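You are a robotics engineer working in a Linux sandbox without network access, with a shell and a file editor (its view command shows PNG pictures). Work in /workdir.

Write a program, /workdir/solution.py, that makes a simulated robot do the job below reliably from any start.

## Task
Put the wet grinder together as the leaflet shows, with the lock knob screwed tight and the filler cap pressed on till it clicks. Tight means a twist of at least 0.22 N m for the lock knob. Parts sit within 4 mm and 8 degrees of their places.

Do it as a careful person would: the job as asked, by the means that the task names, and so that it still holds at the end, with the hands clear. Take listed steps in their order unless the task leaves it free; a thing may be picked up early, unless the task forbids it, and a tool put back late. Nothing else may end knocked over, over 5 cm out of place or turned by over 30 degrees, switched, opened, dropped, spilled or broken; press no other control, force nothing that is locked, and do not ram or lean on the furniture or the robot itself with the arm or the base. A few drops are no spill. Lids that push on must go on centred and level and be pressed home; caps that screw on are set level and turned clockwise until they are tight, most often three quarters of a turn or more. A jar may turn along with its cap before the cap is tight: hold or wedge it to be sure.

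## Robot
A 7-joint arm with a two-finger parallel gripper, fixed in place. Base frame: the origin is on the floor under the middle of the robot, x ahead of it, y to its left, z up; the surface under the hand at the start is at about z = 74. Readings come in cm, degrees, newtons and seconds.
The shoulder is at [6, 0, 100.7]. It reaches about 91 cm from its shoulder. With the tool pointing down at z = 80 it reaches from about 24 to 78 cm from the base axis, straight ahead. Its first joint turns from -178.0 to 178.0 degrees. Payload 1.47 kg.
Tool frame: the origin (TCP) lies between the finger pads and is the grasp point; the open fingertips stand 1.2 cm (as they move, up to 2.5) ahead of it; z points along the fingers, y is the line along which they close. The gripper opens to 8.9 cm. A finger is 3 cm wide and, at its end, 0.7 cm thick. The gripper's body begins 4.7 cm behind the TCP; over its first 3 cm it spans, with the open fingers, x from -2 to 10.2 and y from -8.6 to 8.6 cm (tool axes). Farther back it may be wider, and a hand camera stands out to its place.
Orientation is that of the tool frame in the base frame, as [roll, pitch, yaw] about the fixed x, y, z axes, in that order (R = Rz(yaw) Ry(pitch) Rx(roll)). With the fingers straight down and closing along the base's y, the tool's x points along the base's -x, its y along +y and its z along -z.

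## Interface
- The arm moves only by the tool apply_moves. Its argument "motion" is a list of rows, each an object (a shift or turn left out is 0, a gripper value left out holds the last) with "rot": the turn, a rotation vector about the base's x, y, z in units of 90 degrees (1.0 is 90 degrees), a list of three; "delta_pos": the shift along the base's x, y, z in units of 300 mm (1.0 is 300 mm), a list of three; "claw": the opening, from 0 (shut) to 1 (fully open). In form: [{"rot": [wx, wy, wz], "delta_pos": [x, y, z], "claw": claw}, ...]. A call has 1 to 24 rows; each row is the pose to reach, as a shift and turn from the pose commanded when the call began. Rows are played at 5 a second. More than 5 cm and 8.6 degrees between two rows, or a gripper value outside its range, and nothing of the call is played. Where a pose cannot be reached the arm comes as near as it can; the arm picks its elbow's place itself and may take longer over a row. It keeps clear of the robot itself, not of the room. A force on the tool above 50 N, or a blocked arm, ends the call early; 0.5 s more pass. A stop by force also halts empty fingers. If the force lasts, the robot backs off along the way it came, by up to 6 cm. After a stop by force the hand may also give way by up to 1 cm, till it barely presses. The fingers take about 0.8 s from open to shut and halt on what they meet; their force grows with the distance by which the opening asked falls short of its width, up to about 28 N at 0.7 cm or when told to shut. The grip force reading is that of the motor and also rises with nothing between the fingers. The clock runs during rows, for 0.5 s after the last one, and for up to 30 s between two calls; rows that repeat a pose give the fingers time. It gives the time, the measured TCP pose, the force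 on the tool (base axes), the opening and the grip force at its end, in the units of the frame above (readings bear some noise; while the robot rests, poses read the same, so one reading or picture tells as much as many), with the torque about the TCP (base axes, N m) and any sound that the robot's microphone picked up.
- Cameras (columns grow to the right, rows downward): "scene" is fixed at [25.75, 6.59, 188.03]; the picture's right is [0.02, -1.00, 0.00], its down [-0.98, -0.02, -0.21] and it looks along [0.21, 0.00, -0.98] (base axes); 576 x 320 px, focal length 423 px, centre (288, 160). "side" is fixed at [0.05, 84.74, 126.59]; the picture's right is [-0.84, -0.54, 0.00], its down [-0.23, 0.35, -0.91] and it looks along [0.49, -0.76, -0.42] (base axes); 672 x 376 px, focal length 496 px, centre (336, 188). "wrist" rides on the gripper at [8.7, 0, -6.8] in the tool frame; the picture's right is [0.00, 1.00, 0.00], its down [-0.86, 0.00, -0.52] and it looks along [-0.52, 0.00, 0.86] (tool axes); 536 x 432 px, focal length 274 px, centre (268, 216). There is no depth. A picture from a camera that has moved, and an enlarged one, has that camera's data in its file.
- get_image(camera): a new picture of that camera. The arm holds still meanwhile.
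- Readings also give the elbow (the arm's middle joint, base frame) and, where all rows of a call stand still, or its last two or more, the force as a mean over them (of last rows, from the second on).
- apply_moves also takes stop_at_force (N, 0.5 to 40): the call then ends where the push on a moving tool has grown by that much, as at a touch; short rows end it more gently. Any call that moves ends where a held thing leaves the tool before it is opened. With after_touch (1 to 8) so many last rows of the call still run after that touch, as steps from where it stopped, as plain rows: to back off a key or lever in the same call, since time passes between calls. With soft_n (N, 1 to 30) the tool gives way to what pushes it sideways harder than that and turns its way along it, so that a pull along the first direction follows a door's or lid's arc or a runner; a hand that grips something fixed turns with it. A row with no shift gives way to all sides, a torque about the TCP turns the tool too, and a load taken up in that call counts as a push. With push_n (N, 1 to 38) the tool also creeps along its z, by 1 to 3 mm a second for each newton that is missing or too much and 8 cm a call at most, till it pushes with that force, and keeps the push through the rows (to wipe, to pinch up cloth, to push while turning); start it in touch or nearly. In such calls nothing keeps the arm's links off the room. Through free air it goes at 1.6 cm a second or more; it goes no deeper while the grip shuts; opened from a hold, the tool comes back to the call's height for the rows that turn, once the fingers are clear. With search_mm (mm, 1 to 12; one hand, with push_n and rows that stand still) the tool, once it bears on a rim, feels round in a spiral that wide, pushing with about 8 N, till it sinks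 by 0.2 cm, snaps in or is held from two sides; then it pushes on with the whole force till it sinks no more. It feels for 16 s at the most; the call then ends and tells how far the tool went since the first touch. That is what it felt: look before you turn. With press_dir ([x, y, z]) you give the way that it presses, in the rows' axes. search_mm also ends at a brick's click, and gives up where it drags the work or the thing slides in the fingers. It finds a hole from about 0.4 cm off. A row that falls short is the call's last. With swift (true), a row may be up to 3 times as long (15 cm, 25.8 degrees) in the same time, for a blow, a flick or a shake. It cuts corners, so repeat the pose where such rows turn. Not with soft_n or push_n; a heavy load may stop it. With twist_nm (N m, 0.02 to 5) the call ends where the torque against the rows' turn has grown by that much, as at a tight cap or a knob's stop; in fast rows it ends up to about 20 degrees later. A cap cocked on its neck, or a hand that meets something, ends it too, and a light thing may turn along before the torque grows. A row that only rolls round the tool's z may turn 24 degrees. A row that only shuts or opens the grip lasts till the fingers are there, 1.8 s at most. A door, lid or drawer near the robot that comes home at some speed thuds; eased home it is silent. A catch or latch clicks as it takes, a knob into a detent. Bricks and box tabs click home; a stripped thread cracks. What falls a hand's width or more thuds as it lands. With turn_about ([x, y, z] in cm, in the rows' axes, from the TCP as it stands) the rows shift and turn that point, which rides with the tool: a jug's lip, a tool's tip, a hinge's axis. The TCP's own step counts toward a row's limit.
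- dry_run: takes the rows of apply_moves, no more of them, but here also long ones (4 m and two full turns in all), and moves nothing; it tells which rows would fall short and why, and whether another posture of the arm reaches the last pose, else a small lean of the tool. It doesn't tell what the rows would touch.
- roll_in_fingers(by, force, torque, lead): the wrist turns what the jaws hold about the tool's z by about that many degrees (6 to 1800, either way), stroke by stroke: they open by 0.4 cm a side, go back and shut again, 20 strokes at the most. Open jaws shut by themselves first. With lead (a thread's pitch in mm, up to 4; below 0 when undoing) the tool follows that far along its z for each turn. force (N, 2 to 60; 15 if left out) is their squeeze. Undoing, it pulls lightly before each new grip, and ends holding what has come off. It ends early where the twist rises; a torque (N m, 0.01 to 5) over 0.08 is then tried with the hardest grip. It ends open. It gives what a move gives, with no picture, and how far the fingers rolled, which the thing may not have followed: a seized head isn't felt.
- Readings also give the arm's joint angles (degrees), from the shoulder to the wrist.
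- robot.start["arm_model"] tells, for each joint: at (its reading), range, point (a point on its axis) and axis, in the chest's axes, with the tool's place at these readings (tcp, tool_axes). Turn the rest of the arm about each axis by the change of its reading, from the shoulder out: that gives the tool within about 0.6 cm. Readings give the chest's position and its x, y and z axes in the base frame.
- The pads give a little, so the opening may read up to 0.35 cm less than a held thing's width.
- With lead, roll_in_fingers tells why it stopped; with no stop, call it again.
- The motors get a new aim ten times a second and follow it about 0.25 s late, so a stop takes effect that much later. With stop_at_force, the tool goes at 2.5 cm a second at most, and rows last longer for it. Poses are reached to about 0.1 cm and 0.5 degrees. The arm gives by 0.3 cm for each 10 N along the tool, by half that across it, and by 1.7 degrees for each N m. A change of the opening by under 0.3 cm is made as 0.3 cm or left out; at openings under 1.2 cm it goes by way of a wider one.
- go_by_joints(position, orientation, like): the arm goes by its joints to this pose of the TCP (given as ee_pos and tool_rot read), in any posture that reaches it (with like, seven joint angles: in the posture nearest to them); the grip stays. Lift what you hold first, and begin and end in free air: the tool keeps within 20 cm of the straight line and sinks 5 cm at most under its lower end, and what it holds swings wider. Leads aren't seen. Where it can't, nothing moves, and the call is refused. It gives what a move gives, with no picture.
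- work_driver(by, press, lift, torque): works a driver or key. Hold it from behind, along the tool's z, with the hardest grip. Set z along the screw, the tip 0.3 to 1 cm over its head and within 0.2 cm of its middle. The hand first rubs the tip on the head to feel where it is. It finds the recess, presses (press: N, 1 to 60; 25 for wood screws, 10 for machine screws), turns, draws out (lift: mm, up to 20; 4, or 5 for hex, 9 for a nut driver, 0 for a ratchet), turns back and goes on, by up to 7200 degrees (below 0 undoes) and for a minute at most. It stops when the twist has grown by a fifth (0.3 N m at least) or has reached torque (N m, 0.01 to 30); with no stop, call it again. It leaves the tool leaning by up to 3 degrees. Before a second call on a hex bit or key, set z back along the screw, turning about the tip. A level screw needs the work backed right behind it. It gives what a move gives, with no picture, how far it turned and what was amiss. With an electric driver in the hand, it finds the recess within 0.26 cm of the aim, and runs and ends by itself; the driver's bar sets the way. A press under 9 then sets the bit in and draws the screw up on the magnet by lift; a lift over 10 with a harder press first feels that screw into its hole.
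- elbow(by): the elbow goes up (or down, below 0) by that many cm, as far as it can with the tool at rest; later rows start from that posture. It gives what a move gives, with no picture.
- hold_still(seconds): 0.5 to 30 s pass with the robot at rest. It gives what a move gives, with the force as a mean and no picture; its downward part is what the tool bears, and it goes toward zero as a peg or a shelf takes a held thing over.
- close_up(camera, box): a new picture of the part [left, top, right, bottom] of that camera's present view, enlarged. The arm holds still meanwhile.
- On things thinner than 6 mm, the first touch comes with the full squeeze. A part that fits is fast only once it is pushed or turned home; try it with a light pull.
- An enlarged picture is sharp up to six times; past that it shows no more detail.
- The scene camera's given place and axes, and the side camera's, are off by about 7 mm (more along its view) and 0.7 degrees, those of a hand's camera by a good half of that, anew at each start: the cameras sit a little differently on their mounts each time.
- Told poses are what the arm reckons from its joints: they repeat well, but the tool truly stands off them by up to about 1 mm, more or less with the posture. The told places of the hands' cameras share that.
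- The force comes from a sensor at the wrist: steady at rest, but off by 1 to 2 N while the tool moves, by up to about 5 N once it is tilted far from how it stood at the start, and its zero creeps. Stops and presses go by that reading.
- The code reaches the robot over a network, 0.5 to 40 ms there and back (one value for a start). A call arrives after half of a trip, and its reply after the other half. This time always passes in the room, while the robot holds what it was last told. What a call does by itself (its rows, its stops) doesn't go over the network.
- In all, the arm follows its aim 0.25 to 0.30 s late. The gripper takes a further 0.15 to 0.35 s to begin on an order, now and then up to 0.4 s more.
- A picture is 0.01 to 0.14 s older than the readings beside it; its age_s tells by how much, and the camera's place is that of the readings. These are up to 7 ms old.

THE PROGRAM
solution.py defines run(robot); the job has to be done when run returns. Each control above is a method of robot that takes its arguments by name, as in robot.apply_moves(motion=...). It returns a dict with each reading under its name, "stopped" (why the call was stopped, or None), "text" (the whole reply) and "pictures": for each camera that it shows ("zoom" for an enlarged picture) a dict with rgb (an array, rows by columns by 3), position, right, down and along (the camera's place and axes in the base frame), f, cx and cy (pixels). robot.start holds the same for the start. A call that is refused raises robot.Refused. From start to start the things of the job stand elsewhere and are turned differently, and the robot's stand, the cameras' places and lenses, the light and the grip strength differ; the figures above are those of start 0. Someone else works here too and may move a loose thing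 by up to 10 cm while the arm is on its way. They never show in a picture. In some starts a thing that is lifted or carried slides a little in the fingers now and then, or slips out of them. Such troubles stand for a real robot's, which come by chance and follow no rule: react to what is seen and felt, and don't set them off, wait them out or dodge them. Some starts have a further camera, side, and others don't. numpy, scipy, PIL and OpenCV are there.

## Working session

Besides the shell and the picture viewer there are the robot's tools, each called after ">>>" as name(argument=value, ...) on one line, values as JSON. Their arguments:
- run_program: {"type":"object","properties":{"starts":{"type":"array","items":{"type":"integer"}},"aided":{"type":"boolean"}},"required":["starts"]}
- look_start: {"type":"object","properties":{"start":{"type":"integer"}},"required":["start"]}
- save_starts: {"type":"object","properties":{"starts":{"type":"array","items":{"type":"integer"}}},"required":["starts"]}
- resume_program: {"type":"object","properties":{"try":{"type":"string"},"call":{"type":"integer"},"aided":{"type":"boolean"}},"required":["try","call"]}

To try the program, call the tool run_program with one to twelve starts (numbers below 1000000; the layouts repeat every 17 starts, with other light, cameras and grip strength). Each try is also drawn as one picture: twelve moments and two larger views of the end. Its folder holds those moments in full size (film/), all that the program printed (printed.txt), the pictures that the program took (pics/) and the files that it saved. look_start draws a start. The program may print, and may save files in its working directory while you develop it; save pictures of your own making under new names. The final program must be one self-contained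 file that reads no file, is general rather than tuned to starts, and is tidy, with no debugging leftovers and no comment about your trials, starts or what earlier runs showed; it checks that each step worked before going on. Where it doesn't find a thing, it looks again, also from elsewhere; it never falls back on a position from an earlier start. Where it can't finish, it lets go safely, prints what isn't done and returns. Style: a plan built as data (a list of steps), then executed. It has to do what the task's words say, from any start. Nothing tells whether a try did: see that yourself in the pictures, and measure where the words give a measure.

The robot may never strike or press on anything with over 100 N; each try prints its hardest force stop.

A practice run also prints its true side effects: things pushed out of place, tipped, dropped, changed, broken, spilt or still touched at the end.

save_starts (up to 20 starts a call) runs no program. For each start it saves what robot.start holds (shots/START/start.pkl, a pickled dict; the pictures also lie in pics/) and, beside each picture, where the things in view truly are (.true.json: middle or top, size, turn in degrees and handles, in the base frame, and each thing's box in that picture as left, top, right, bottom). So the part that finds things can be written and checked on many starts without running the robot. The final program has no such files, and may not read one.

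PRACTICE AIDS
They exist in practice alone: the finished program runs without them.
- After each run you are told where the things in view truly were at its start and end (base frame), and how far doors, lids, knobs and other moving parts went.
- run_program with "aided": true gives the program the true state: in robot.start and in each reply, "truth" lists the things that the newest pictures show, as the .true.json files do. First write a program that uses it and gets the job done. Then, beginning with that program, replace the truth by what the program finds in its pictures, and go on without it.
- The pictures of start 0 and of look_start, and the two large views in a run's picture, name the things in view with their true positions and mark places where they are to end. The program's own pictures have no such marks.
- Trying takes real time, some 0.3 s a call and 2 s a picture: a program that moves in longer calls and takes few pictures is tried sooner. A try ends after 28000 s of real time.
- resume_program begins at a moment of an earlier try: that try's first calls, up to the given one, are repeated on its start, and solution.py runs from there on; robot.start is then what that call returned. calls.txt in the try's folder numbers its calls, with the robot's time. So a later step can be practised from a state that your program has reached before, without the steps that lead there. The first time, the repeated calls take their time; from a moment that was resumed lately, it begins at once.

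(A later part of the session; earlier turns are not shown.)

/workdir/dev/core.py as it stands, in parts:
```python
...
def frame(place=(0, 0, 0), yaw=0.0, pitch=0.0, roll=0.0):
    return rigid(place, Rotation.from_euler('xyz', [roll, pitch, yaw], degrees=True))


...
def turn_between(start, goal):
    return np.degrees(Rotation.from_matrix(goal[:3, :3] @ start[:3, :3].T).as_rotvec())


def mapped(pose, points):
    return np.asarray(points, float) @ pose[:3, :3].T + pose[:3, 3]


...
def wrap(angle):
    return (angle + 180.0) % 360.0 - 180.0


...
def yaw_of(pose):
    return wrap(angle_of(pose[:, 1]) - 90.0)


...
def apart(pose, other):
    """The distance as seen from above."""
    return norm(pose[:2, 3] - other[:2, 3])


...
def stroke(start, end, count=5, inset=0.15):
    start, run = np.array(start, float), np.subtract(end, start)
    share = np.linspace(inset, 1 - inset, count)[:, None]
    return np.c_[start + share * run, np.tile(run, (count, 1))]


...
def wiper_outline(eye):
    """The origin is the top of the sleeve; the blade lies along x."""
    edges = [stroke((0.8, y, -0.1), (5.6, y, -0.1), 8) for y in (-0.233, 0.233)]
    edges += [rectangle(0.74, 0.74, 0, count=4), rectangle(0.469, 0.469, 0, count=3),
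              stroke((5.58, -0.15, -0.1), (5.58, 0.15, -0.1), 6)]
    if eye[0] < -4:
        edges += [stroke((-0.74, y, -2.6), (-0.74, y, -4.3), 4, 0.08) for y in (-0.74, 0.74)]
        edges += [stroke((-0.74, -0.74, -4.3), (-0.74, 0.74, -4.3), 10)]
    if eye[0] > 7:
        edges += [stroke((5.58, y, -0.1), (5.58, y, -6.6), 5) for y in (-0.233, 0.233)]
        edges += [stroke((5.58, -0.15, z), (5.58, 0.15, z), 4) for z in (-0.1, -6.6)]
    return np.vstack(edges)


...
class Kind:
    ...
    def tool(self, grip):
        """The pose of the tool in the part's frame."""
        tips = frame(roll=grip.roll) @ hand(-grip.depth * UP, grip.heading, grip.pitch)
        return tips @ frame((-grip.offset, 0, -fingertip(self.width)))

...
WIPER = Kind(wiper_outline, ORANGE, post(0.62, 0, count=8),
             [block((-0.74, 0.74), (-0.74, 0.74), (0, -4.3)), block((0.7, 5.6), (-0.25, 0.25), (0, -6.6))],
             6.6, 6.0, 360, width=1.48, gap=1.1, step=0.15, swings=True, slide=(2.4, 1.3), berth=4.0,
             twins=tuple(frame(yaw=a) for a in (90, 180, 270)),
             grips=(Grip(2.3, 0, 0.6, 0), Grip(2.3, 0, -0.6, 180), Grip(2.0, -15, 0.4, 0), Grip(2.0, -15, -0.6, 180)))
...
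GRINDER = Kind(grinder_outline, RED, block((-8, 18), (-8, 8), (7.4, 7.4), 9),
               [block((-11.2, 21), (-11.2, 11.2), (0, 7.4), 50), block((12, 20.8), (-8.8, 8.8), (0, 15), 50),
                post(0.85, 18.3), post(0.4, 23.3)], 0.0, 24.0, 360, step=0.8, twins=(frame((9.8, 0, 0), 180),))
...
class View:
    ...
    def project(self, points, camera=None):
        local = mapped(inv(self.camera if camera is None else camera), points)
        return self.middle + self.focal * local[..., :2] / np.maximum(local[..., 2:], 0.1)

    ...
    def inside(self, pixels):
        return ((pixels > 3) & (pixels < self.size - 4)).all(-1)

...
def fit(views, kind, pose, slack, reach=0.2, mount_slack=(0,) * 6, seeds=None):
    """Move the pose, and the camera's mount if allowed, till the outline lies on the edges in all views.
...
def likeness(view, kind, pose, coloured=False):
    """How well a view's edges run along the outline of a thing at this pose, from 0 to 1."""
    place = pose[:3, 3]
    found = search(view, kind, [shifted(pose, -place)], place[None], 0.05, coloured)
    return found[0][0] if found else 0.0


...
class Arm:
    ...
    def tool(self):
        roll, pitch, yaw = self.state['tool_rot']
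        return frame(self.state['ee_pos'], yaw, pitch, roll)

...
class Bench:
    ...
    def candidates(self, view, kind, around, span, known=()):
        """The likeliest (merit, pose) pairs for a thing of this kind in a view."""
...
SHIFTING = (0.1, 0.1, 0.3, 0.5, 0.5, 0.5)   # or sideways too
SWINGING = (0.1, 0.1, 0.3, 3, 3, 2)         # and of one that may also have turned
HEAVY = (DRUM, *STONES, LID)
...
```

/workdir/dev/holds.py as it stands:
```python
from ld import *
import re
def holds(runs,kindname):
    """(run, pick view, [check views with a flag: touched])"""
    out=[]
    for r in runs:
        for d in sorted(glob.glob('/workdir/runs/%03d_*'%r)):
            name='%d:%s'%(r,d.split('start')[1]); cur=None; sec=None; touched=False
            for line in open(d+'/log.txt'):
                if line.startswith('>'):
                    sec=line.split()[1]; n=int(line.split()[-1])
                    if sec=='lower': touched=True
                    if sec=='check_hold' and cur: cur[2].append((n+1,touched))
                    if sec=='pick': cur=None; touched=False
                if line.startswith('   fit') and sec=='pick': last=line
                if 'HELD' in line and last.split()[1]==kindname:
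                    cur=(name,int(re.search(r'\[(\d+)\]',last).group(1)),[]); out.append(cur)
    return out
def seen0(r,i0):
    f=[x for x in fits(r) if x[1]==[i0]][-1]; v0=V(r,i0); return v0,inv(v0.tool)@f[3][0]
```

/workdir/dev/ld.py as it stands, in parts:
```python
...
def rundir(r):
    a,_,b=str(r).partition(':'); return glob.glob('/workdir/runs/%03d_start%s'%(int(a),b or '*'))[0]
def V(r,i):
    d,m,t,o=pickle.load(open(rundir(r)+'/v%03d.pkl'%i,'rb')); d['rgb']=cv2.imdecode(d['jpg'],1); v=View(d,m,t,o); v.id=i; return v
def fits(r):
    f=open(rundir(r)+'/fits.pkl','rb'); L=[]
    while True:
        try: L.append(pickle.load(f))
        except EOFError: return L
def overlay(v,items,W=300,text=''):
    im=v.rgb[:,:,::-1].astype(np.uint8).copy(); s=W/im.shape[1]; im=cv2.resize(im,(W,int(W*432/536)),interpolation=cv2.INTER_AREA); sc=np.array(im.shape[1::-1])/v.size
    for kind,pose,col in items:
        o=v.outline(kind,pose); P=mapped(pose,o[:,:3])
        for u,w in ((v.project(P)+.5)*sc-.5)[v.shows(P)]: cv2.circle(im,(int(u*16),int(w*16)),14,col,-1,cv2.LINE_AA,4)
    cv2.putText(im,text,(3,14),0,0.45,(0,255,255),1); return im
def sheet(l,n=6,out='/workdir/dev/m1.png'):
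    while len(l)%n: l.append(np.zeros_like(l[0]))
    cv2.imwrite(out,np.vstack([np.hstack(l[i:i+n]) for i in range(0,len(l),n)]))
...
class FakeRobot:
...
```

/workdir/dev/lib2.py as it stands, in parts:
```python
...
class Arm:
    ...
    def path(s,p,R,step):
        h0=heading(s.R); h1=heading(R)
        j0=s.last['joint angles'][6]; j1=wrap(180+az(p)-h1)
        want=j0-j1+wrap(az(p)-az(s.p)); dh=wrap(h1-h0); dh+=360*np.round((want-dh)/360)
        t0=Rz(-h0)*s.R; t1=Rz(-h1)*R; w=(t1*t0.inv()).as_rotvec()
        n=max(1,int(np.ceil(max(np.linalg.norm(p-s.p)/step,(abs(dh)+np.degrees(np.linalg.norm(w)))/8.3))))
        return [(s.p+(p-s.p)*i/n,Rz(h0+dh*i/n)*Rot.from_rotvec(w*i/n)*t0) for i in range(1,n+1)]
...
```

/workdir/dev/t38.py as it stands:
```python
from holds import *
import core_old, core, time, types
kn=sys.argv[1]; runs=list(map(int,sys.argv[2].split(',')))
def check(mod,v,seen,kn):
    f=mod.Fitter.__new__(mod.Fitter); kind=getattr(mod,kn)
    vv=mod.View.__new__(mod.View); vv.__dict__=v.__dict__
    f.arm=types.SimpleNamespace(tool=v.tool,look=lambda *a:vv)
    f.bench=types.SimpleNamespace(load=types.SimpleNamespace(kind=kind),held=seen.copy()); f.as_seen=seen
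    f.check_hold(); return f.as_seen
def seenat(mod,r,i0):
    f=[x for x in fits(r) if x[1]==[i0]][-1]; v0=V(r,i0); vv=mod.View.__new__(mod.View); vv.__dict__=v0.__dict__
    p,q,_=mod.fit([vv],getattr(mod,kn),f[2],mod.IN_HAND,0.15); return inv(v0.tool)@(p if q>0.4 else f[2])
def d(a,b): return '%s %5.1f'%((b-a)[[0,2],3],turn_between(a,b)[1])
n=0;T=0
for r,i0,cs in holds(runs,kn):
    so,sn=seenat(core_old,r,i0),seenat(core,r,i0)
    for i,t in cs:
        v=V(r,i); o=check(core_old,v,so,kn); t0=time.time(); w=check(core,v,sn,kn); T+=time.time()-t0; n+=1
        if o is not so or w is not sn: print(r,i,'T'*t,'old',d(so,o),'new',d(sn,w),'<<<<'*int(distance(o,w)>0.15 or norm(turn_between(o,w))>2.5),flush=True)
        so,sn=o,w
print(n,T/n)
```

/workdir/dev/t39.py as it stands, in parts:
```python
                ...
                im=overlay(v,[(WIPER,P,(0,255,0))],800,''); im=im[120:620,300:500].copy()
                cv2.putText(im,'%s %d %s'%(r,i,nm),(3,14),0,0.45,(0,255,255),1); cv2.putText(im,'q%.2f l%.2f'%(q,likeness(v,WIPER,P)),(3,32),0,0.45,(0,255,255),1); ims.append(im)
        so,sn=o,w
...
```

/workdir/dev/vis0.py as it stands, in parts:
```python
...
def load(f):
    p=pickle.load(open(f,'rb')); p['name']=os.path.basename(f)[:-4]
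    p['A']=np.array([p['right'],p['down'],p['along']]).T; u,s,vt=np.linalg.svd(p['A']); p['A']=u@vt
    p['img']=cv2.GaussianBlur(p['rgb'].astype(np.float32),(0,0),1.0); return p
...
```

```bash
cd /workdir/dev; grep -n "^> \|^!" ../runs/075_start146/log.txt | head -20; cat > t40.py <<'E'
from ld import *
r='75:146'; F=fits(r); ims=[]
truth=frame((35.7,-26.5,74),-45)
for i in range(2,14):
    v=V(r,i); fs=[f for f in F if f[1]==[i] and f[0]=='GRINDER']
    items=[(GRINDER,truth,(0,255,0))]
    t='%d'%i
    if fs:
        b=max(fs,key=lambda f:f[3][1]); items.append((GRINDER,b[3][0],(255,0,255))); t+=' q%.2f l%.2f'%(b[3][1],likeness(v,GRINDER,b[3][0]))
    p,q,_=fit([v],GRINDER,truth,(1,1,1,0,0,5),0.8); t+=' true q%.2f l%.2f'%(q,likeness(v,GRINDER,p))
    ims.append(overlay(v,items,400,t))
sheet(ims,4)
E
python t40.py
```

```text
1:> survey calls 0 views 0
12:> find calls 1 views 1
36:> find calls 6 views 6
42:> find calls 7 views 7
57:> calibrate calls 9 views 9
58:> find calls 9 views 9
76:! find not found: grinder lk 0.04
77:! calibrate not found: grinder lk 0.04
78:! survey not found: grinder lk 0.04
79:> recover calls 12 views 12
82:> survey calls 14 views 12
89:> find calls 15 views 13
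93:> find calls 16 views 14
99:> find calls 17 views 15
109:> calibrate calls 18 views 16
110:> find calls 18 views 16
134:> find calls 28 views 24
140:> find calls 29 views 25
221:> locate drive ring calls 30 views 26
231:> choose drive ring drive ring calls 31 views 28
```

View /workdir/dev/m1.png

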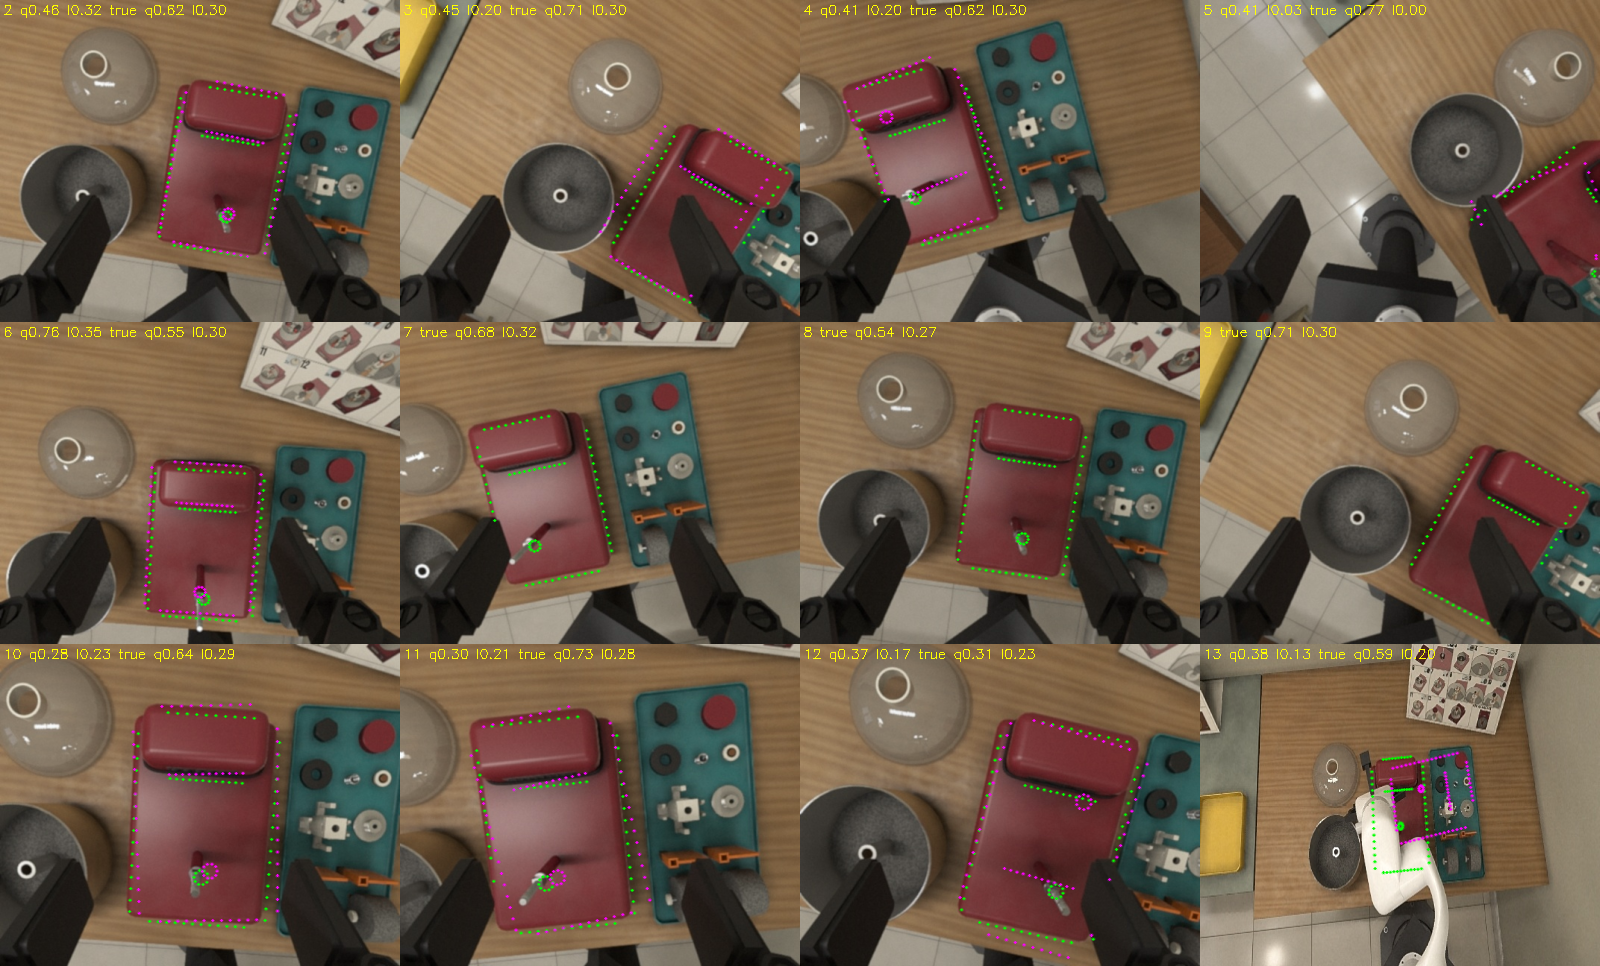

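```bash
cd /workdir/dev; cat > t41.py <<'E'
from ld import *
import copy,re
def flat(v,eps):
    w=copy.copy(v); s=255/(v.smooth.max(2,keepdims=True)+eps); w.rgb,w.smooth=v.rgb*s,v.smooth*s; return w
half=int(sys.argv[1]); out=[]
ds=[d for r in (50,51,52,53,55,57,75) for d in sorted(glob.glob('/workdir/runs/%03d_*'%r)) if os.path.exists(d+'/state00.pkl')]
seen=set()
for d in ds[::-1][half::2]:
    st=d.split('start')[1]
    r='%d:%s'%(int(d.split('/')[-1][:3]),st); S=pickle.load(open(d+'/state00.pkl','rb')); truth=S['things']['grinder'][0]
    ids=sorted({f[1][0] for f in fits(r) if f[0]=='GRINDER'})
    b=Bench(FakeRobot(),[])
    for i in ids[:8]:
        v=V(r,i)
        if not v.inside(v.project(mapped(truth,[(5,0,7)])))[0]: continue
        row=[r,i,v.tool is None]
        for w in (v,flat(v,15)):
            c=b.candidates(w,GRINDER,truth[:3,3]*(1,1,0)+(0,0,74),35)
            if not c: row.append((0,99,99,0)); continue
            m,p=max(c,key=lambda o:o[0]); wrong=max([m2 for m2,p2 in c if apart(p2,truth)>3] or [0])
            row.append((m,apart(p,truth),abs(wrap(yaw_of(p)-yaw_of(truth))),wrong))
        out.append(row)
pickle.dump(out,open('t41_%d.pkl'%half,'wb'))
E
export OMP_NUM_THREADS=1; (timeout 570 python t41.py 0 & timeout 570 python t41.py 1; wait); cat > t42.py <<'E'
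import pickle,numpy as np
np.set_printoptions(precision=2, suppress=True, linewidth=220)
R=[x for h in (0,1) for x in pickle.load(open('t41_%d.pkl'%h,'rb'))]
for scene in (True,False):
    rows=[r for r in R if r[2]==scene]
    for k in range(3,len(rows[0])):
        A=np.array([r[k] for r in rows]); ok=A[:,1]<3
        print('scene' if scene else 'wrist',k,len(A),'wrong',(~ok).sum(),'merit',np.percentile(A[ok,0],[0,2,10,50]),'err',np.percentile(A[ok,1],[50,90,98,100]),'yaw',np.percentile(A[ok,2],[50,90,100]),'rival/best',np.percentile(A[ok,3]/A[ok,0],[50,90,100]),'wrong merits',np.sort(A[~ok,0])[-4:])
for r in R:
    if r[0]=='75:146' or (not r[2] and (r[4][1]>1.2 or r[4][0]<0.22)): print(r[:3],*[np.array(x) for x in r[3:]])
E
python t42.py
```

```text
scene 3 69 wrong 4 merit [0.06 0.08 0.18 0.4 ] err [1.32 2.42 2.76 2.76] yaw [ 0.44  2.54 19.06] rival/best [0.4  0.73 0.96] wrong merits [0.05 0.07 0.23 0.39]
scene 4 69 wrong 5 merit [0.04 0.15 0.24 0.46] err [1.18 2.32 2.81 2.84] yaw [0.42 1.94 6.21] rival/best [0.45 0.68 0.98] wrong merits [0.06 0.25 0.33 0.34]
wrist 3 202 wrong 15 merit [0.03 0.09 0.18 0.34] err [0.44 1.49 1.92 2.42] yaw [ 0.11  0.88 89.96] rival/best [0.39 0.65 0.98] wrong merits [0.18 0.18 0.2  0.24]
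wrist 4 202 wrong 20 merit [0.09 0.12 0.22 0.32] err [0.44 0.93 2.01 2.47] yaw [ 0.15  0.58 89.92] rival/best [0.54 0.77 1.  ] wrong merits [0.22 0.25 0.26 0.28]
['75:152', 2, False] [  0.06  16.28 176.51   0.06] [  0.07  16.23 176.74   0.07]
['75:152', 4, False] [ 0.03  3.89 15.69  0.03] [0.16 4.67 3.09 0.16]
['75:146', 1, True] [0.47 0.75 0.44 0.1 ] [0.5  0.49 0.36 0.21]
['75:146', 2, False] [0.15 0.7  2.49 0.1 ] [0.3  1.   0.11 0.16]
['75:146', 3, False] [0.1  3.73 1.58 0.1 ] [0.32 0.71 0.03 0.05]
['75:146', 4, False] [  0.09  12.75 173.61   0.09] [  0.09  12.75 173.6    0.09]
['75:146', 5, False] [  0.03   3.18 104.58   0.03] [  0.03   3.31 103.12   0.03]
['75:146', 6, False] [0.18 1.69 0.03 0.12] [  0.28  11.42 179.88   0.28]
['75:146', 10, False] [0.07 1.34 4.01 0.04] [0.23 2.04 0.24 0.15]
['75:146', 11, False] [0.23 0.96 0.82 0.09] [0.37 1.04 0.08 0.14]
['55:107', 5, False] [0.27 0.4  0.05 0.17] [0.22 0.5  0.13 0.19]
['55:103', 2, False] [ 0.03  1.67 17.52  0.01] [0.1  1.28 4.56 0.06]
['55:103', 4, False] [ 0.18 10.92  2.75  0.18] [ 0.2  10.97  2.61  0.2 ]
['52:78', 6, False] [0.36 0.31 0.02 0.17] [0.22 4.84 0.06 0.22]
['52:76', 5, False] [ 0.15  2.09 89.96  0.03] [ 0.21  1.99 89.92  0.02]
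['52:74', 5, False] [0.23 0.34 0.07 0.18] [0.21 5.06 0.09 0.21]
['51:73', 3, False] [0.23 1.73 0.69 0.03] [0.14 1.3  3.62 0.04]
['50:62', 2, False] [  0.17  13.03 179.74   0.17] [ 0.16 11.58  0.2   0.16]
['50:58', 4, False] [0.35 0.26 0.01 0.17] [0.2  0.37 0.1  0.2 ]
['75:150', 3, False] [0.17 1.88 0.88 0.09] [0.19 1.85 0.4  0.12]
['75:147', 3, False] [0.1  0.52 6.27 0.06] [0.2  0.65 0.97 0.18]
['75:147', 4, False] [0.14 1.41 2.59 0.03] [0.16 1.68 1.32 0.04]
['57:116', 2, False] [ 0 99 99  0] [ 0 99 99  0]
['57:116', 3, False] [0.19 1.37 1.14 0.06] [0.22 0.49 1.38 0.04]
['57:116', 8, False] [0.35 0.48 0.09 0.14] [0.18 0.38 0.03 0.1 ]
['57:114', 2, False] [0.29 1.85 0.59 0.14] [0.3  1.77 1.62 0.16]
['57:114', 5, False] [0.3  0.45 0.1  0.17] [0.2  5.13 0.07 0.2 ]
['57:112', 2, False] [0.18 1.79 0.67 0.17] [0.29 1.84 0.11 0.21]
['57:112', 5, False] [0.35 0.04 0.02 0.17] [  0.26  11.34 179.92   0.26]
['57:101', 5, False] [0.26 1.41 0.24 0.17] [0.22 0.35 0.   0.2 ]
['55:104', 2, False] [0.07 1.88 7.31 0.07] [0.12 1.72 7.01 0.04]
['55:102', 5, False] [0.3  0.48 0.04 0.11] [  0.18  13.25 179.92   0.18]
['55:100', 2, False] [0.23 2.02 0.13 0.04] [0.23 1.36 0.55 0.03]
['53:95', 2, False] [0.17 1.85 0.11 0.11] [0.24 2.04 0.11 0.15]
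['53:95', 6, False] [  0.2   13.15 179.86   0.2 ] [0.22 2.47 0.01 0.21]
['53:87', 2, False] [  0.09  11.54 171.1    0.09] [ 0.06  3.32 12.22  0.06]
['53:87', 4, False] [ 0.01 12.51 39.01  0.01] [  0.04   9.59 123.02   0.04]
['52:83', 2, False] [0.22 0.98 0.4  0.03] [  0.02  10.32 176.23   0.02]
['52:83', 5, False] [0.35 0.19 0.07 0.15] [0.19 0.31 0.15 0.18]
['52:83', 13, False] [0.36 0.22 0.04 0.16] [0.19 0.31 0.2  0.18]
['52:81', 5, False] [0.22 0.34 0.1  0.16] [0.21 0.41 0.25 0.2 ]
['52:54', 2, False] [0.15 0.32 1.18 0.04] [0.12 0.44 2.41 0.06]
['51:70', 2, False] [ 0.05  4.6  17.64  0.05] [ 0.04  4.48 18.03  0.04]
['51:54', 3, False] [ 0.18 10.21 91.25  0.18] [ 0.15 10.61 92.91  0.15]
['51:54', 5, False] [0.1  2.42 2.5  0.02] [0.09 2.47 4.07 0.01]
['50:57', 4, False] [0.31 0.17 0.02 0.16] [0.21 4.85 0.1  0.21]
['50:54', 2, False] [0.16 1.86 0.36 0.09] [0.09 0.98 4.5  0.05]
['50:54', 4, False] [  0.08  10.76 174.27   0.08] [  0.25  12.13 178.98   0.25]
```

```bash
cd /workdir/dev; python - <<'E'
s=open('t41.py').read()
s=s.replace("half=int","""def gain(v):
    w=copy.copy(v); s=np.float32(200/np.median(v.smooth.max(2))); w.rgb,w.smooth=v.rgb*s,v.smooth*s; return w
def root(v):
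    w=copy.copy(v); s=np.float32(255/np.sqrt((v.smooth.max(2,keepdims=True)+15)*np.median(v.smooth.max(2)))); w.rgb,w.smooth=v.rgb*s,v.smooth*s; return w
half=int""").replace("(v,flat(v,15))","(v,gain(v),root(v))").replace("row=[r,i,v.tool is None]","row=[r,i,v.tool is None]\n        if i==2: print(r,int(np.median(v.smooth.max(2))),end='; ')")
open('t41.py','w').write(s)
s=open('t42.py').read().replace("or (not r[2] and (r[4][1]>1.2 or r[4][0]<0.22))","")
open('t42.py','w').write(s)
E
export OMP_NUM_THREADS=1; (timeout 575 python t41.py 0 & timeout 575 python t41.py 1; wait); echo; python t42.py
```

```text
75:154 160; 75:147 131; 75:144 97; 57:118 116; 57:116 114; 57:114 142; 57:112 124; 57:110 128; 57:101 155; 55:98 149; 55:108 117; 55:106 119; 55:104 136; 55:102 108; 55:100 141; 53:95 136; 53:93 149; 53:91 122; 53:89 160; 53:87 139; 53:85 116; 52:83 127; 52:81 120; 52:79 143; 52:77 141; 52:75 153; 52:54 125; 51:72 143; 51:70 107; 51:68 125; 51:66 133; 51:64 127; 50:63 120; 50:61 128; 50:57 117; 50:54 125; 75:155 152; 75:152 114; 75:149 130; 75:146 122; 57:119 148; 57:117 150; 57:115 129; 57:113 134; 57:111 122; 57:109 152; 55:99 128; 55:97 110; 55:107 136; 55:105 117; 55:103 104; 55:101 155; 53:96 112; 53:94 136; 53:92 132; 53:90 137; 53:88 117; 53:86 124; 52:84 135; 52:82 109; 52:80 113; 52:78 126; 52:76 122; 52:74 124; 51:71 157; 51:69 145; 51:67 130; 51:65 116; 51:56 150; 50:64 127; 50:62 145; 50:60 130; 50:58 156; 50:55 143; 50:40 148; 
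scene 3 69 wrong 4 merit [0.06 0.08 0.18 0.4 ] err [1.32 2.42 2.76 2.76] yaw [ 0.44  2.54 19.06] rival/best [0.4  0.73 0.96] wrong merits [0.05 0.07 0.23 0.39]
scene 4 69 wrong 4 merit [0.07 0.14 0.21 0.46] err [1.3  2.41 2.72 2.77] yaw [ 0.44  3.24 18.9 ] rival/best [0.43 0.71 0.95] wrong merits [0.05 0.07 0.25 0.44]
scene 5 69 wrong 5 merit [0.08 0.16 0.26 0.5 ] err [1.19 2.33 2.89 2.91] yaw [0.4  2.57 7.56] rival/best [0.45 0.7  0.85] wrong merits [0.09 0.17 0.22 0.46]
wrist 3 202 wrong 15 merit [0.03 0.09 0.18 0.34] err [0.44 1.49 1.92 2.42] yaw [ 0.11  0.88 89.96] rival/best [0.39 0.65 0.98] wrong merits [0.18 0.18 0.2  0.24]
wrist 4 202 wrong 17 merit [0.07 0.11 0.23 0.41] err [0.44 1.47 1.97 2.42] yaw [ 0.11  0.81 90.  ] rival/best [0.42 0.64 0.95] wrong merits [0.21 0.21 0.28 0.33]
wrist 5 202 wrong 15 merit [0.04 0.11 0.25 0.41] err [0.44 0.95 1.99 2.52] yaw [ 0.11  0.58 89.95] rival/best [0.45 0.68 0.9 ] wrong merits [0.22 0.28 0.34 0.36]
['75:146', 1, True] [0.47 0.75 0.44 0.1 ] [0.55 0.75 0.44 0.12] [0.61 0.75 0.41 0.22]
['75:146', 2, False] [0.15 0.7  2.49 0.1 ] [0.21 0.69 2.69 0.12] [0.38 0.95 0.04 0.14]
['75:146', 3, False] [0.1  3.73 1.58 0.1 ] [0.12 3.71 1.64 0.12] [0.35 0.71 0.01 0.07]
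['75:146', 4, False] [  0.09  12.75 173.61   0.09] [  0.1   12.86 173.66   0.1 ] [  0.11  12.67 173.45   0.11]
['75:146', 5, False] [  0.03   3.18 104.58   0.03] [  0.03   3.26 104.09   0.03] [  0.05   3.2  103.45   0.05]
['75:146', 6, False] [0.18 1.69 0.03 0.12] [  0.33  11.58 179.81   0.33] [  0.34  11.51 179.81   0.34]
['75:146', 10, False] [0.07 1.34 4.01 0.04] [0.09 1.4  4.16 0.05] [0.21 2.02 0.25 0.15]
['75:146', 11, False] [0.23 0.96 0.82 0.09] [0.29 0.96 0.82 0.13] [0.34 1.   0.08 0.11]
```

```bash
cd /workdir/dev; cat > t43.py <<'E'
import sys; RUNS=sys.argv[1]; sys.argv=['x','WIPER','999']
exec(open('t38.py').read().split('n=0;T=0')[0])
import importlib.util, dataclasses
def variant(*pairs):
    s=open('core.py').read()
    for a,b in pairs:
        assert a in s,a
        s=s.replace(a,b)
    m=types.ModuleType('v'); sys.modules['v']=m; exec(s,m.__dict__); return m
side="        edges += [stroke((-0.74, y, -2.6), (-0.74, y, -4.3), 4, 0.08) for y in (-0.74, 0.74)]\n"
mods={'old':core_old,'new':core,'noside':variant((side,'')),'loose':variant(('SWINGING = (0.1, 0.1, 0.3, 3, 3, 2)','SWINGING = (0.3, 0.05, 0.3, 1, 3, 1)')),
 'loose2':variant((side,''),('SWINGING = (0.1, 0.1, 0.3, 3, 3, 2)','SWINGING = (0.3, 0.05, 0.3, 1, 3, 1)'))}
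E={k:[] for k in mods}
for R in RUNS.split(','):
  for r,i0,cs in holds([int(R)],'WIPER'):
    f=rundir(r)+'/inj%03d.pkl'%i0
    if not os.path.exists(f) or not cs: continue
    _,true,nom=pickle.load(open(f,'rb')); f0=[x for x in fits(r) if x[1]==[i0]][-1]; v0=V(r,i0)
    real=inv(v0.tool)@f0[2]
    for i,t in cs[:2]:
        if t: continue
        v=V(r,i); line='%s %d %s'%(r,i,'away' if nom[0,0]<0 else 'near')
        for k,m in mods.items():
            w=check(m,v,nom,kn); e=inv(true)@w; b=mapped(e,(0,0,-4.3))-(0,0,-4.3); a=turn_between(np.eye(4),e)[1]
            E[k].append((b[0],b[2],a)); line+=' | %5.2f %5.2f %4.1f'%(b[0],b[2],a)
        print(line,flush=True)
for k,e in E.items(): print(k,np.median(np.abs(e),0),np.percentile(np.abs(e),85,0))
E
python t43.py 75
```

```text
75:144 69 near | -0.04 -0.05 -0.2 | -0.05 -0.06 -0.2 | -0.05 -0.06 -0.2 | -0.05 -0.06 -0.2 | -0.05 -0.06 -0.2
75:144 70 near | -0.63 -0.32  3.8 |  0.36  0.07 -3.6 |  0.36  0.07 -3.6 |  0.37  0.08 -3.6 |  0.37  0.08 -3.6
75:144 77 away | -0.10  0.08  0.3 | -0.03  0.03  0.2 |  0.02 -0.03  0.4 | -0.02  0.02  0.2 | -0.03  0.02  0.2
75:144 78 away |  0.18  0.07 -2.7 |  0.15  0.09 -2.6 |  0.22  0.04 -2.8 |  0.13  0.10 -2.5 |  0.48 -0.36 -1.0
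75:146 79 near | -0.22 -0.09  3.8 | -0.22 -0.10  3.8 | -0.22 -0.10  3.8 | -0.22 -0.09  3.8 | -0.22 -0.09  3.8
75:146 80 near | -0.24 -0.07  4.2 | -0.23 -0.07  4.2 | -0.23 -0.07  4.2 | -0.23 -0.07  4.3 | -0.23 -0.07  4.3
75:146 87 away | -0.23 -0.08  3.9 | -0.24 -0.07  3.9 | -0.25 -0.06  4.0 | -0.23 -0.08  3.9 | -0.24 -0.07  4.0
75:146 88 away | -0.21 -0.11  3.8 | -0.20 -0.12  3.8 | -0.19 -0.12  3.8 | -0.16 -0.15  3.7 | -0.22 -0.09  3.9
75:147 73 near | -0.04 -0.06 -0.0 |  0.36  0.12 -3.3 |  0.36  0.12 -3.3 |  0.36  0.13 -3.3 |  0.36  0.13 -3.3
75:147 74 near | -0.54 -0.23  4.7 | -0.04 -0.06  0.0 | -0.04 -0.06  0.0 | -0.03 -0.05 -0.1 | -0.03 -0.05 -0.1
75:147 82 away |  0.08 -0.07 -0.2 |  0.15 -0.14 -0.2 |  0.09 -0.08 -0.3 |  0.08 -0.06 -0.3 |  0.08 -0.07 -0.3
75:147 83 away |  0.06 -0.07 -0.1 |  0.08 -0.09 -0.1 |  0.06 -0.06 -0.1 |  0.07 -0.07 -0.1 |  0.06 -0.06 -0.1
75:149 74 near | -0.00 -0.03 -0.3 | -0.00 -0.03 -0.3 | -0.00 -0.03 -0.3 | -0.00 -0.03 -0.3 | -0.00 -0.03 -0.3
75:149 75 near | -0.01 -0.02 -0.1 | -0.01 -0.02 -0.1 | -0.01 -0.02 -0.1 | -0.01 -0.02 -0.0 | -0.01 -0.02 -0.0
75:149 82 away | -0.02 -0.00  0.3 | -0.04  0.02  0.4 | -0.03  0.01  0.3 | -0.02 -0.00  0.3 | -0.01 -0.01  0.3
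75:149 83 away | -0.66  0.44  2.0 |  0.90 -0.62 -2.3 |  0.90 -0.62 -2.3 |  0.89 -0.62 -2.3 |  0.91 -0.63 -2.3
75:150 75 near | -0.63 -0.20  5.9 | -0.04 -0.04 -0.1 | -0.04 -0.04 -0.1 | -0.05 -0.05  0.1 | -0.05 -0.05  0.1
75:150 76 near | -1.02 -0.41  8.1 | -0.57 -0.08  6.4 | -0.57 -0.08  6.4 | -0.54 -0.06  6.0 | -0.54 -0.06  6.0
75:150 83 away |  0.07 -0.05 -0.3 |  0.10 -0.07 -0.3 |  0.03 -0.03 -0.2 |  0.06 -0.05 -0.2 |  0.07 -0.05 -0.3
75:150 84 away |  0.30 -0.18 -0.9 |  0.43 -0.27 -1.1 |  0.46 -0.29 -1.2 |  0.39 -0.24 -1.1 |  0.42 -0.26 -1.1
75:152 77 near | -0.02 -0.02 -0.2 | -0.02 -0.03 -0.2 | -0.02 -0.03 -0.2 | -0.01 -0.02 -0.2 | -0.01 -0.02 -0.2
75:152 78 near |  0.00 -0.01 -0.0 |  0.00 -0.00 -0.0 |  0.00 -0.00 -0.0 |  0.00 -0.00 -0.0 |  0.00 -0.00 -0.0
75:152 85 away | -0.41  0.22  1.5 | -0.47  0.27  1.5 | -0.48  0.27  1.5 |  0.06 -0.07  0.0 |  0.04 -0.06  0.1
75:152 86 away |  0.13 -0.11 -0.3 | -0.41  0.24  1.2 |  0.25 -0.19 -0.6 |  0.19 -0.14 -0.4 |  0.31 -0.23 -0.8
75:154 67 near | -0.04 -0.02  0.2 | -0.03 -0.01  0.2 | -0.03 -0.01  0.2 | -0.03 -0.01  0.2 | -0.03 -0.01  0.2
75:154 68 near | -0.05 -0.02  0.3 | -0.05 -0.02  0.3 | -0.05 -0.02  0.3 | -0.04 -0.01  0.3 | -0.04 -0.01  0.3
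75:154 75 away | -2.05  0.64 11.5 | -0.07 -0.07  3.2 | -0.07 -0.07  3.2 | -0.07 -0.07  3.2 | -0.06 -0.08  3.2
75:154 76 away | -1.00  0.34  4.5 | -0.00 -0.11  3.1 | -0.00 -0.11  3.1 | -0.05 -0.09  3.2 | -0.05 -0.09  3.2
75:155 74 near | -0.60 -0.15  6.8 |  0.02 -0.04 -0.6 |  0.02 -0.04 -0.6 | -0.03 -0.06 -0.2 | -0.03 -0.06 -0.2
75:155 75 near | -1.11 -0.88  5.9 | -0.06 -0.04  0.4 | -0.06 -0.04  0.4 | -0.03 -0.04  0.2 | -0.03 -0.04  0.2
75:155 82 away |  0.08 -0.07 -0.0 |  0.06 -0.06 -0.0 | -0.00 -0.01  0.0 |  0.03 -0.04  0.0 |  0.05 -0.05 -0.0
75:155 83 away | -0.92  0.56  2.4 | -0.37  0.21  1.1 | -0.47  0.28  1.4 | -0.45  0.26  1.3 |  0.46 -0.30 -0.9
old [0.19 0.08 1.17] [0.75 0.37 5.1 ]
new [0.08 0.07 0.53] [0.39 0.17 3.69]
noside [0.06 0.06 0.5 ] [0.4  0.15 3.69]
loose [0.06 0.06 0.27] [0.36 0.14 3.66]
loose2 [0.05 0.06 0.27] [0.39 0.16 3.69]
```

```bash
cd /workdir/dev; cat > t44.py <<'E'
import sys; sys.argv=['x','WIPER','999']
exec(open('t38.py').read().split('n=0;T=0')[0])
ims=[]
for r,i0,cs in holds([75],'WIPER'):
    f=rundir(r)+'/inj%03d.pkl'%i0
    if not os.path.exists(f): continue
    _,true,nom=pickle.load(open(f,'rb'))
    for i,t in cs[:2]:
        if (r[3:],i) not in (('144',70),('147',73),('149',83),('150',76),('150',84),('152',85),('152',86),('155',83)): continue
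        v=V(r,i); w=check(core,v,nom,kn)
        for nm,p in (('true',true),('new',w)):
            P,q,_=fit([v],WIPER,v.tool@p,SWINGING,0.12); l=likeness(v,WIPER,P); e=inv(v.tool@true)@P
            print(r,i,nm,'q%.2f l%.2f m%.3f'%(q,l,q*l),(mapped(e,(0,0,-4.3))-(0,0,-4.3))[[0,2]],'%.1f'%turn_between(np.eye(4),e)[1])
            im=overlay(v,[(WIPER,P,(0,255,0))],800,''); im=im[0:560,300:500].copy()
            cv2.putText(im,'%s %d %s'%(r,i,nm),(3,14),0,0.45,(0,255,255),1); ims.append(im)
sheet(ims,8)
E
python t44.py
```

```text
75:144 70 true q0.78 l0.50 m0.387 [-0.02 -0.02] -0.0
75:144 70 new q0.81 l0.50 m0.402 [0.37 0.09] -3.6
75:147 73 true q0.82 l0.48 m0.394 [-0.03 -0.05] 0.0
75:147 73 new q0.84 l0.49 m0.414 [0.36 0.13] -3.3
75:149 83 true q0.65 l0.28 m0.182 [-0.02  0.01] 0.2
75:149 83 new q0.69 l0.37 m0.258 [ 0.91 -0.63] -2.3
75:150 76 true q0.90 l0.59 m0.535 [-0.05 -0.  ] 0.4
75:150 76 new q0.82 l0.58 m0.474 [-0.5  -0.03] 5.7
75:150 84 true q0.78 l0.55 m0.429 [ 0.02 -0.02] -0.2
75:150 84 new q0.81 l0.58 m0.472 [ 0.42 -0.26] -1.1
75:152 85 true q0.90 l0.52 m0.468 [-0.01 -0.02] 0.3
75:152 85 new q0.81 l0.53 m0.431 [-0.5   0.29] 1.5
75:152 86 true q0.82 l0.40 m0.325 [-0.02 -0.01] 0.1
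75:152 86 new q0.82 l0.40 m0.326 [-0.43  0.25] 1.2
75:155 83 true q0.78 l0.43 m0.333 [-0.06  0.02] 0.4
75:155 83 new q0.81 l0.45 m0.360 [-0.39  0.22] 1.2
```

View /workdir/dev/m1.png

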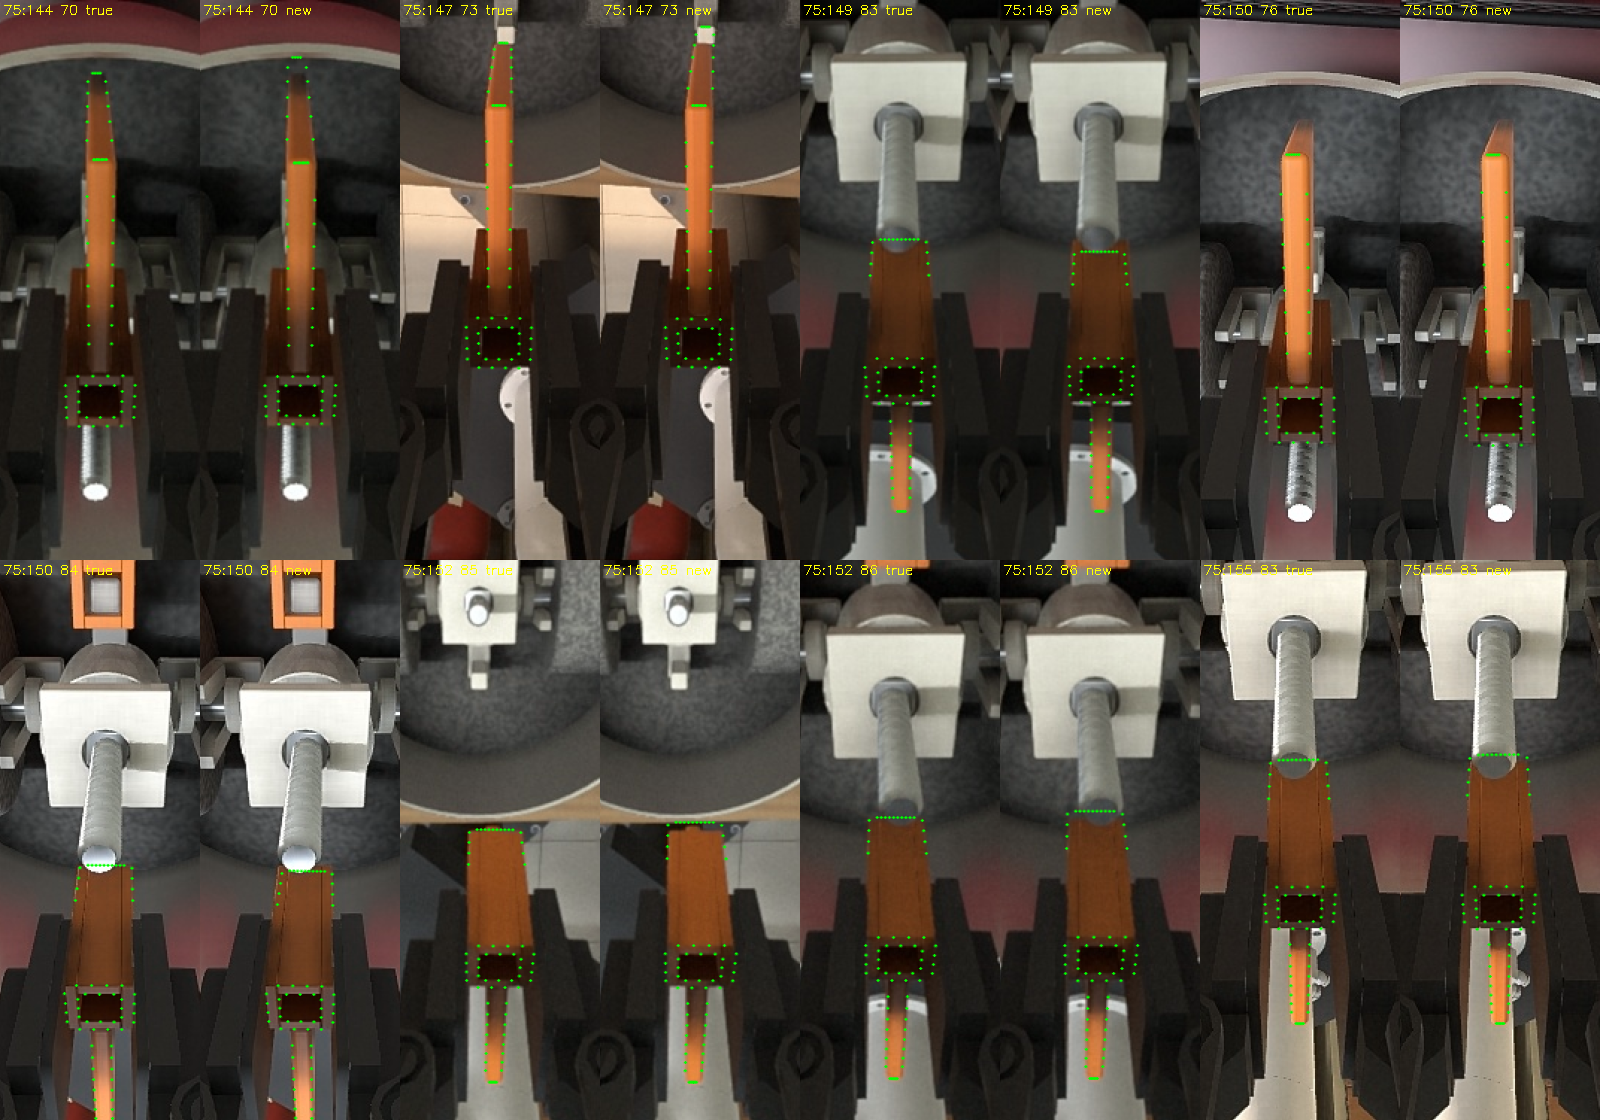

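```bash
cd /workdir/dev; python - <<'E'
s=open('t43.py').read()
a=s.index("mods={"); b=s.index("E={k")
s=s[:a]+"""import copy
def viv(v,k,g):
    w=copy.copy(v); w.rgb=(g*(v.rgb-k*v.rgb.min(2,keepdims=True))).astype(np.float32); w.smooth=cv2.GaussianBlur(w.rgb,(0,0),1.0); return w
loose=variant(('SWINGING = (0.1, 0.1, 0.3, 3, 3, 2)','SWINGING = (0.3, 0.05, 0.3, 1, 3, 1)'))
mods={'new':(core,0,1),'v1':(core,1,1.3),'v.8':(core,0.8,1.3),'loose v1':(loose,1,1.3),'loose v.8':(loose,0.8,1.3)}
"""+s[b:].replace("for k,m in mods.items():","for k,(m,kk,g) in mods.items():").replace("check(m,v,nom,kn)","check(m,viv(v,kk,g),nom,kn)")
open('t45.py','w').write(s)
E
python t45.py 75
```

```text
75:144 69 near | -0.05 -0.06 -0.2 | -0.04 -0.06  0.0 | -0.04 -0.04 -0.0 | -0.05 -0.06  0.0 | -0.04 -0.04 -0.0
75:144 70 near |  0.36  0.07 -3.6 |  0.36  0.16 -2.9 |  0.38  0.15 -3.0 |  0.37  0.16 -2.8 |  0.38  0.16 -3.0
75:144 77 away | -0.03  0.03  0.2 | -0.08  0.06  0.3 | -0.07  0.05  0.2 | -0.04  0.02  0.2 | -0.03  0.02  0.1
75:144 78 away |  0.15  0.09 -2.6 |  0.03  0.06  1.9 |  0.31 -0.23 -0.7 | -0.30  0.66  8.0 |  0.26 -0.19 -0.5
75:146 79 near | -0.22 -0.10  3.8 | -0.25 -0.10  4.6 | -0.23 -0.07  4.3 | -0.24 -0.09  4.5 | -0.23 -0.07  4.3
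75:146 80 near | -0.23 -0.07  4.2 | -0.26 -0.07  4.7 | -0.23 -0.05  4.4 | -0.26 -0.07  4.7 | -0.23 -0.05  4.5
75:146 87 away | -0.24 -0.07  3.9 | -0.24 -0.04  4.2 | -0.22 -0.07  3.8 | -0.26 -0.02  4.2 | -0.25 -0.05  3.8
75:146 88 away | -0.20 -0.12  3.8 | -0.20 -0.11  3.7 | -0.20 -0.11  3.7 | -0.24 -0.06  4.1 | -0.22 -0.07  3.8
75:147 73 near |  0.36  0.12 -3.3 | -0.04 -0.05  0.3 | -0.05 -0.08  0.1 | -0.05 -0.06  0.3 | -0.04 -0.07  0.1
75:147 74 near | -0.04 -0.06  0.0 |  0.87  0.43 -7.2 |  0.61  0.28 -5.2 |  0.82  0.40 -6.7 |  0.56  0.25 -4.8
75:147 82 away |  0.15 -0.14 -0.2 |  0.15 -0.14 -0.4 |  0.10 -0.09 -0.4 |  0.10 -0.09 -0.4 |  0.09 -0.08 -0.4
75:147 83 away |  0.08 -0.09 -0.1 |  0.03 -0.04 -0.1 |  0.14 -0.14 -0.2 |  0.04 -0.04 -0.2 |  0.04 -0.05 -0.2
75:149 74 near | -0.00 -0.03 -0.3 | -0.01 -0.05  0.0 | -0.00 -0.03 -0.1 | -0.01 -0.05  0.0 | -0.00 -0.03 -0.1
75:149 75 near | -0.01 -0.02 -0.1 | -0.47 -0.22  4.2 | -0.48 -0.23  4.2 | -0.47 -0.21  4.2 | -0.47 -0.22  4.1
75:149 82 away | -0.04  0.02  0.4 | -0.03  0.00  0.4 | -0.07  0.03  0.5 | -0.07  0.03  0.5 | -0.05  0.02  0.4
75:149 83 away |  0.90 -0.62 -2.3 |  0.08  0.37  6.8 | -0.88  0.59  2.6 |  0.03  0.41  6.8 | -0.84  0.57  2.5
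75:150 75 near | -0.04 -0.04 -0.1 | -0.08 -0.04  0.9 | -0.09 -0.01  0.9 | -0.11 -0.05  1.2 | -0.10 -0.02  1.0
75:150 76 near | -0.57 -0.08  6.4 | -0.26 -0.07  3.0 | -0.19 -0.02  2.1 | -0.19 -0.04  2.2 | -0.20 -0.02  2.2
75:150 83 away |  0.10 -0.07 -0.3 |  0.02 -0.02 -0.1 |  0.04 -0.03 -0.2 | -0.03  0.02  0.0 |  0.03 -0.03 -0.2
75:150 84 away |  0.43 -0.27 -1.1 | -0.47  0.75  7.5 | -0.56  0.34  1.3 | -0.38  0.67  7.1 | -0.55  0.33  1.2
75:152 77 near | -0.02 -0.03 -0.2 | -0.03 -0.07 -0.0 | -0.02 -0.03 -0.1 | -0.03 -0.07 -0.0 | -0.02 -0.02 -0.1
75:152 78 near |  0.00 -0.00 -0.0 | -0.33  0.33  4.4 | -0.45 -0.19  3.9 | -0.32  0.33  4.4 | -0.46 -0.22  3.9
75:152 85 away | -0.47  0.27  1.5 |  0.06 -0.05  0.0 |  0.06 -0.05 -0.0 |  0.05 -0.04  0.0 |  0.10 -0.09 -0.2
75:152 86 away | -0.41  0.24  1.2 |  0.33 -0.24 -0.9 |  0.38 -0.26 -1.0 |  0.31 -0.22 -0.8 |  0.30 -0.21 -0.8
75:154 67 near | -0.03 -0.01  0.2 | -0.04 -0.00  0.5 | -0.04 -0.00  0.4 | -0.05 -0.01  0.5 | -0.04 -0.01  0.4
75:154 68 near | -0.05 -0.02  0.3 | -0.52  0.14  5.5 |  0.18  0.07 -1.3 | -0.52  0.15  5.5 |  0.19  0.08 -1.4
75:154 75 away | -0.07 -0.07  3.2 | -0.01 -0.13  3.0 | -0.02 -0.11  3.1 | -0.02 -0.12  3.0 | -0.04 -0.10  3.1
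75:154 76 away | -0.00 -0.11  3.1 | -0.21 -0.03  3.3 | -0.25  0.00  3.5 | -0.21 -0.03  3.3 | -0.80  0.25  4.3
75:155 74 near |  0.02 -0.04 -0.6 |  0.07 -0.03 -0.8 | -0.05 -0.05  0.3 |  0.08 -0.03 -1.0 | -0.04 -0.04  0.2
75:155 75 near | -0.06 -0.04  0.4 | -0.16 -0.07  1.8 | -0.20  0.03  2.5 | -0.16 -0.07  1.9 | -0.25 -0.00  3.0
75:155 82 away |  0.06 -0.06 -0.0 |  0.02 -0.02  0.2 |  0.02 -0.02  0.0 |  0.01 -0.02  0.2 |  0.08 -0.07 -0.0
75:155 83 away | -0.37  0.21  1.1 | -0.15  0.09  0.6 |  0.54 -0.34 -1.2 | -0.10  0.06  0.5 |  0.60 -0.38 -1.3
new [0.08 0.07 0.53] [0.39 0.17 3.69]
v1 [0.11 0.07 1.36] [0.34 0.22 4.62]
v.8 [0.18 0.07 1.08] [0.46 0.24 3.85]
loose v1 [0.11 0.06 1.54] [0.34 0.26 5.  ]
loose v.8 [0.19 0.07 1.12] [0.5  0.23 3.95]
```

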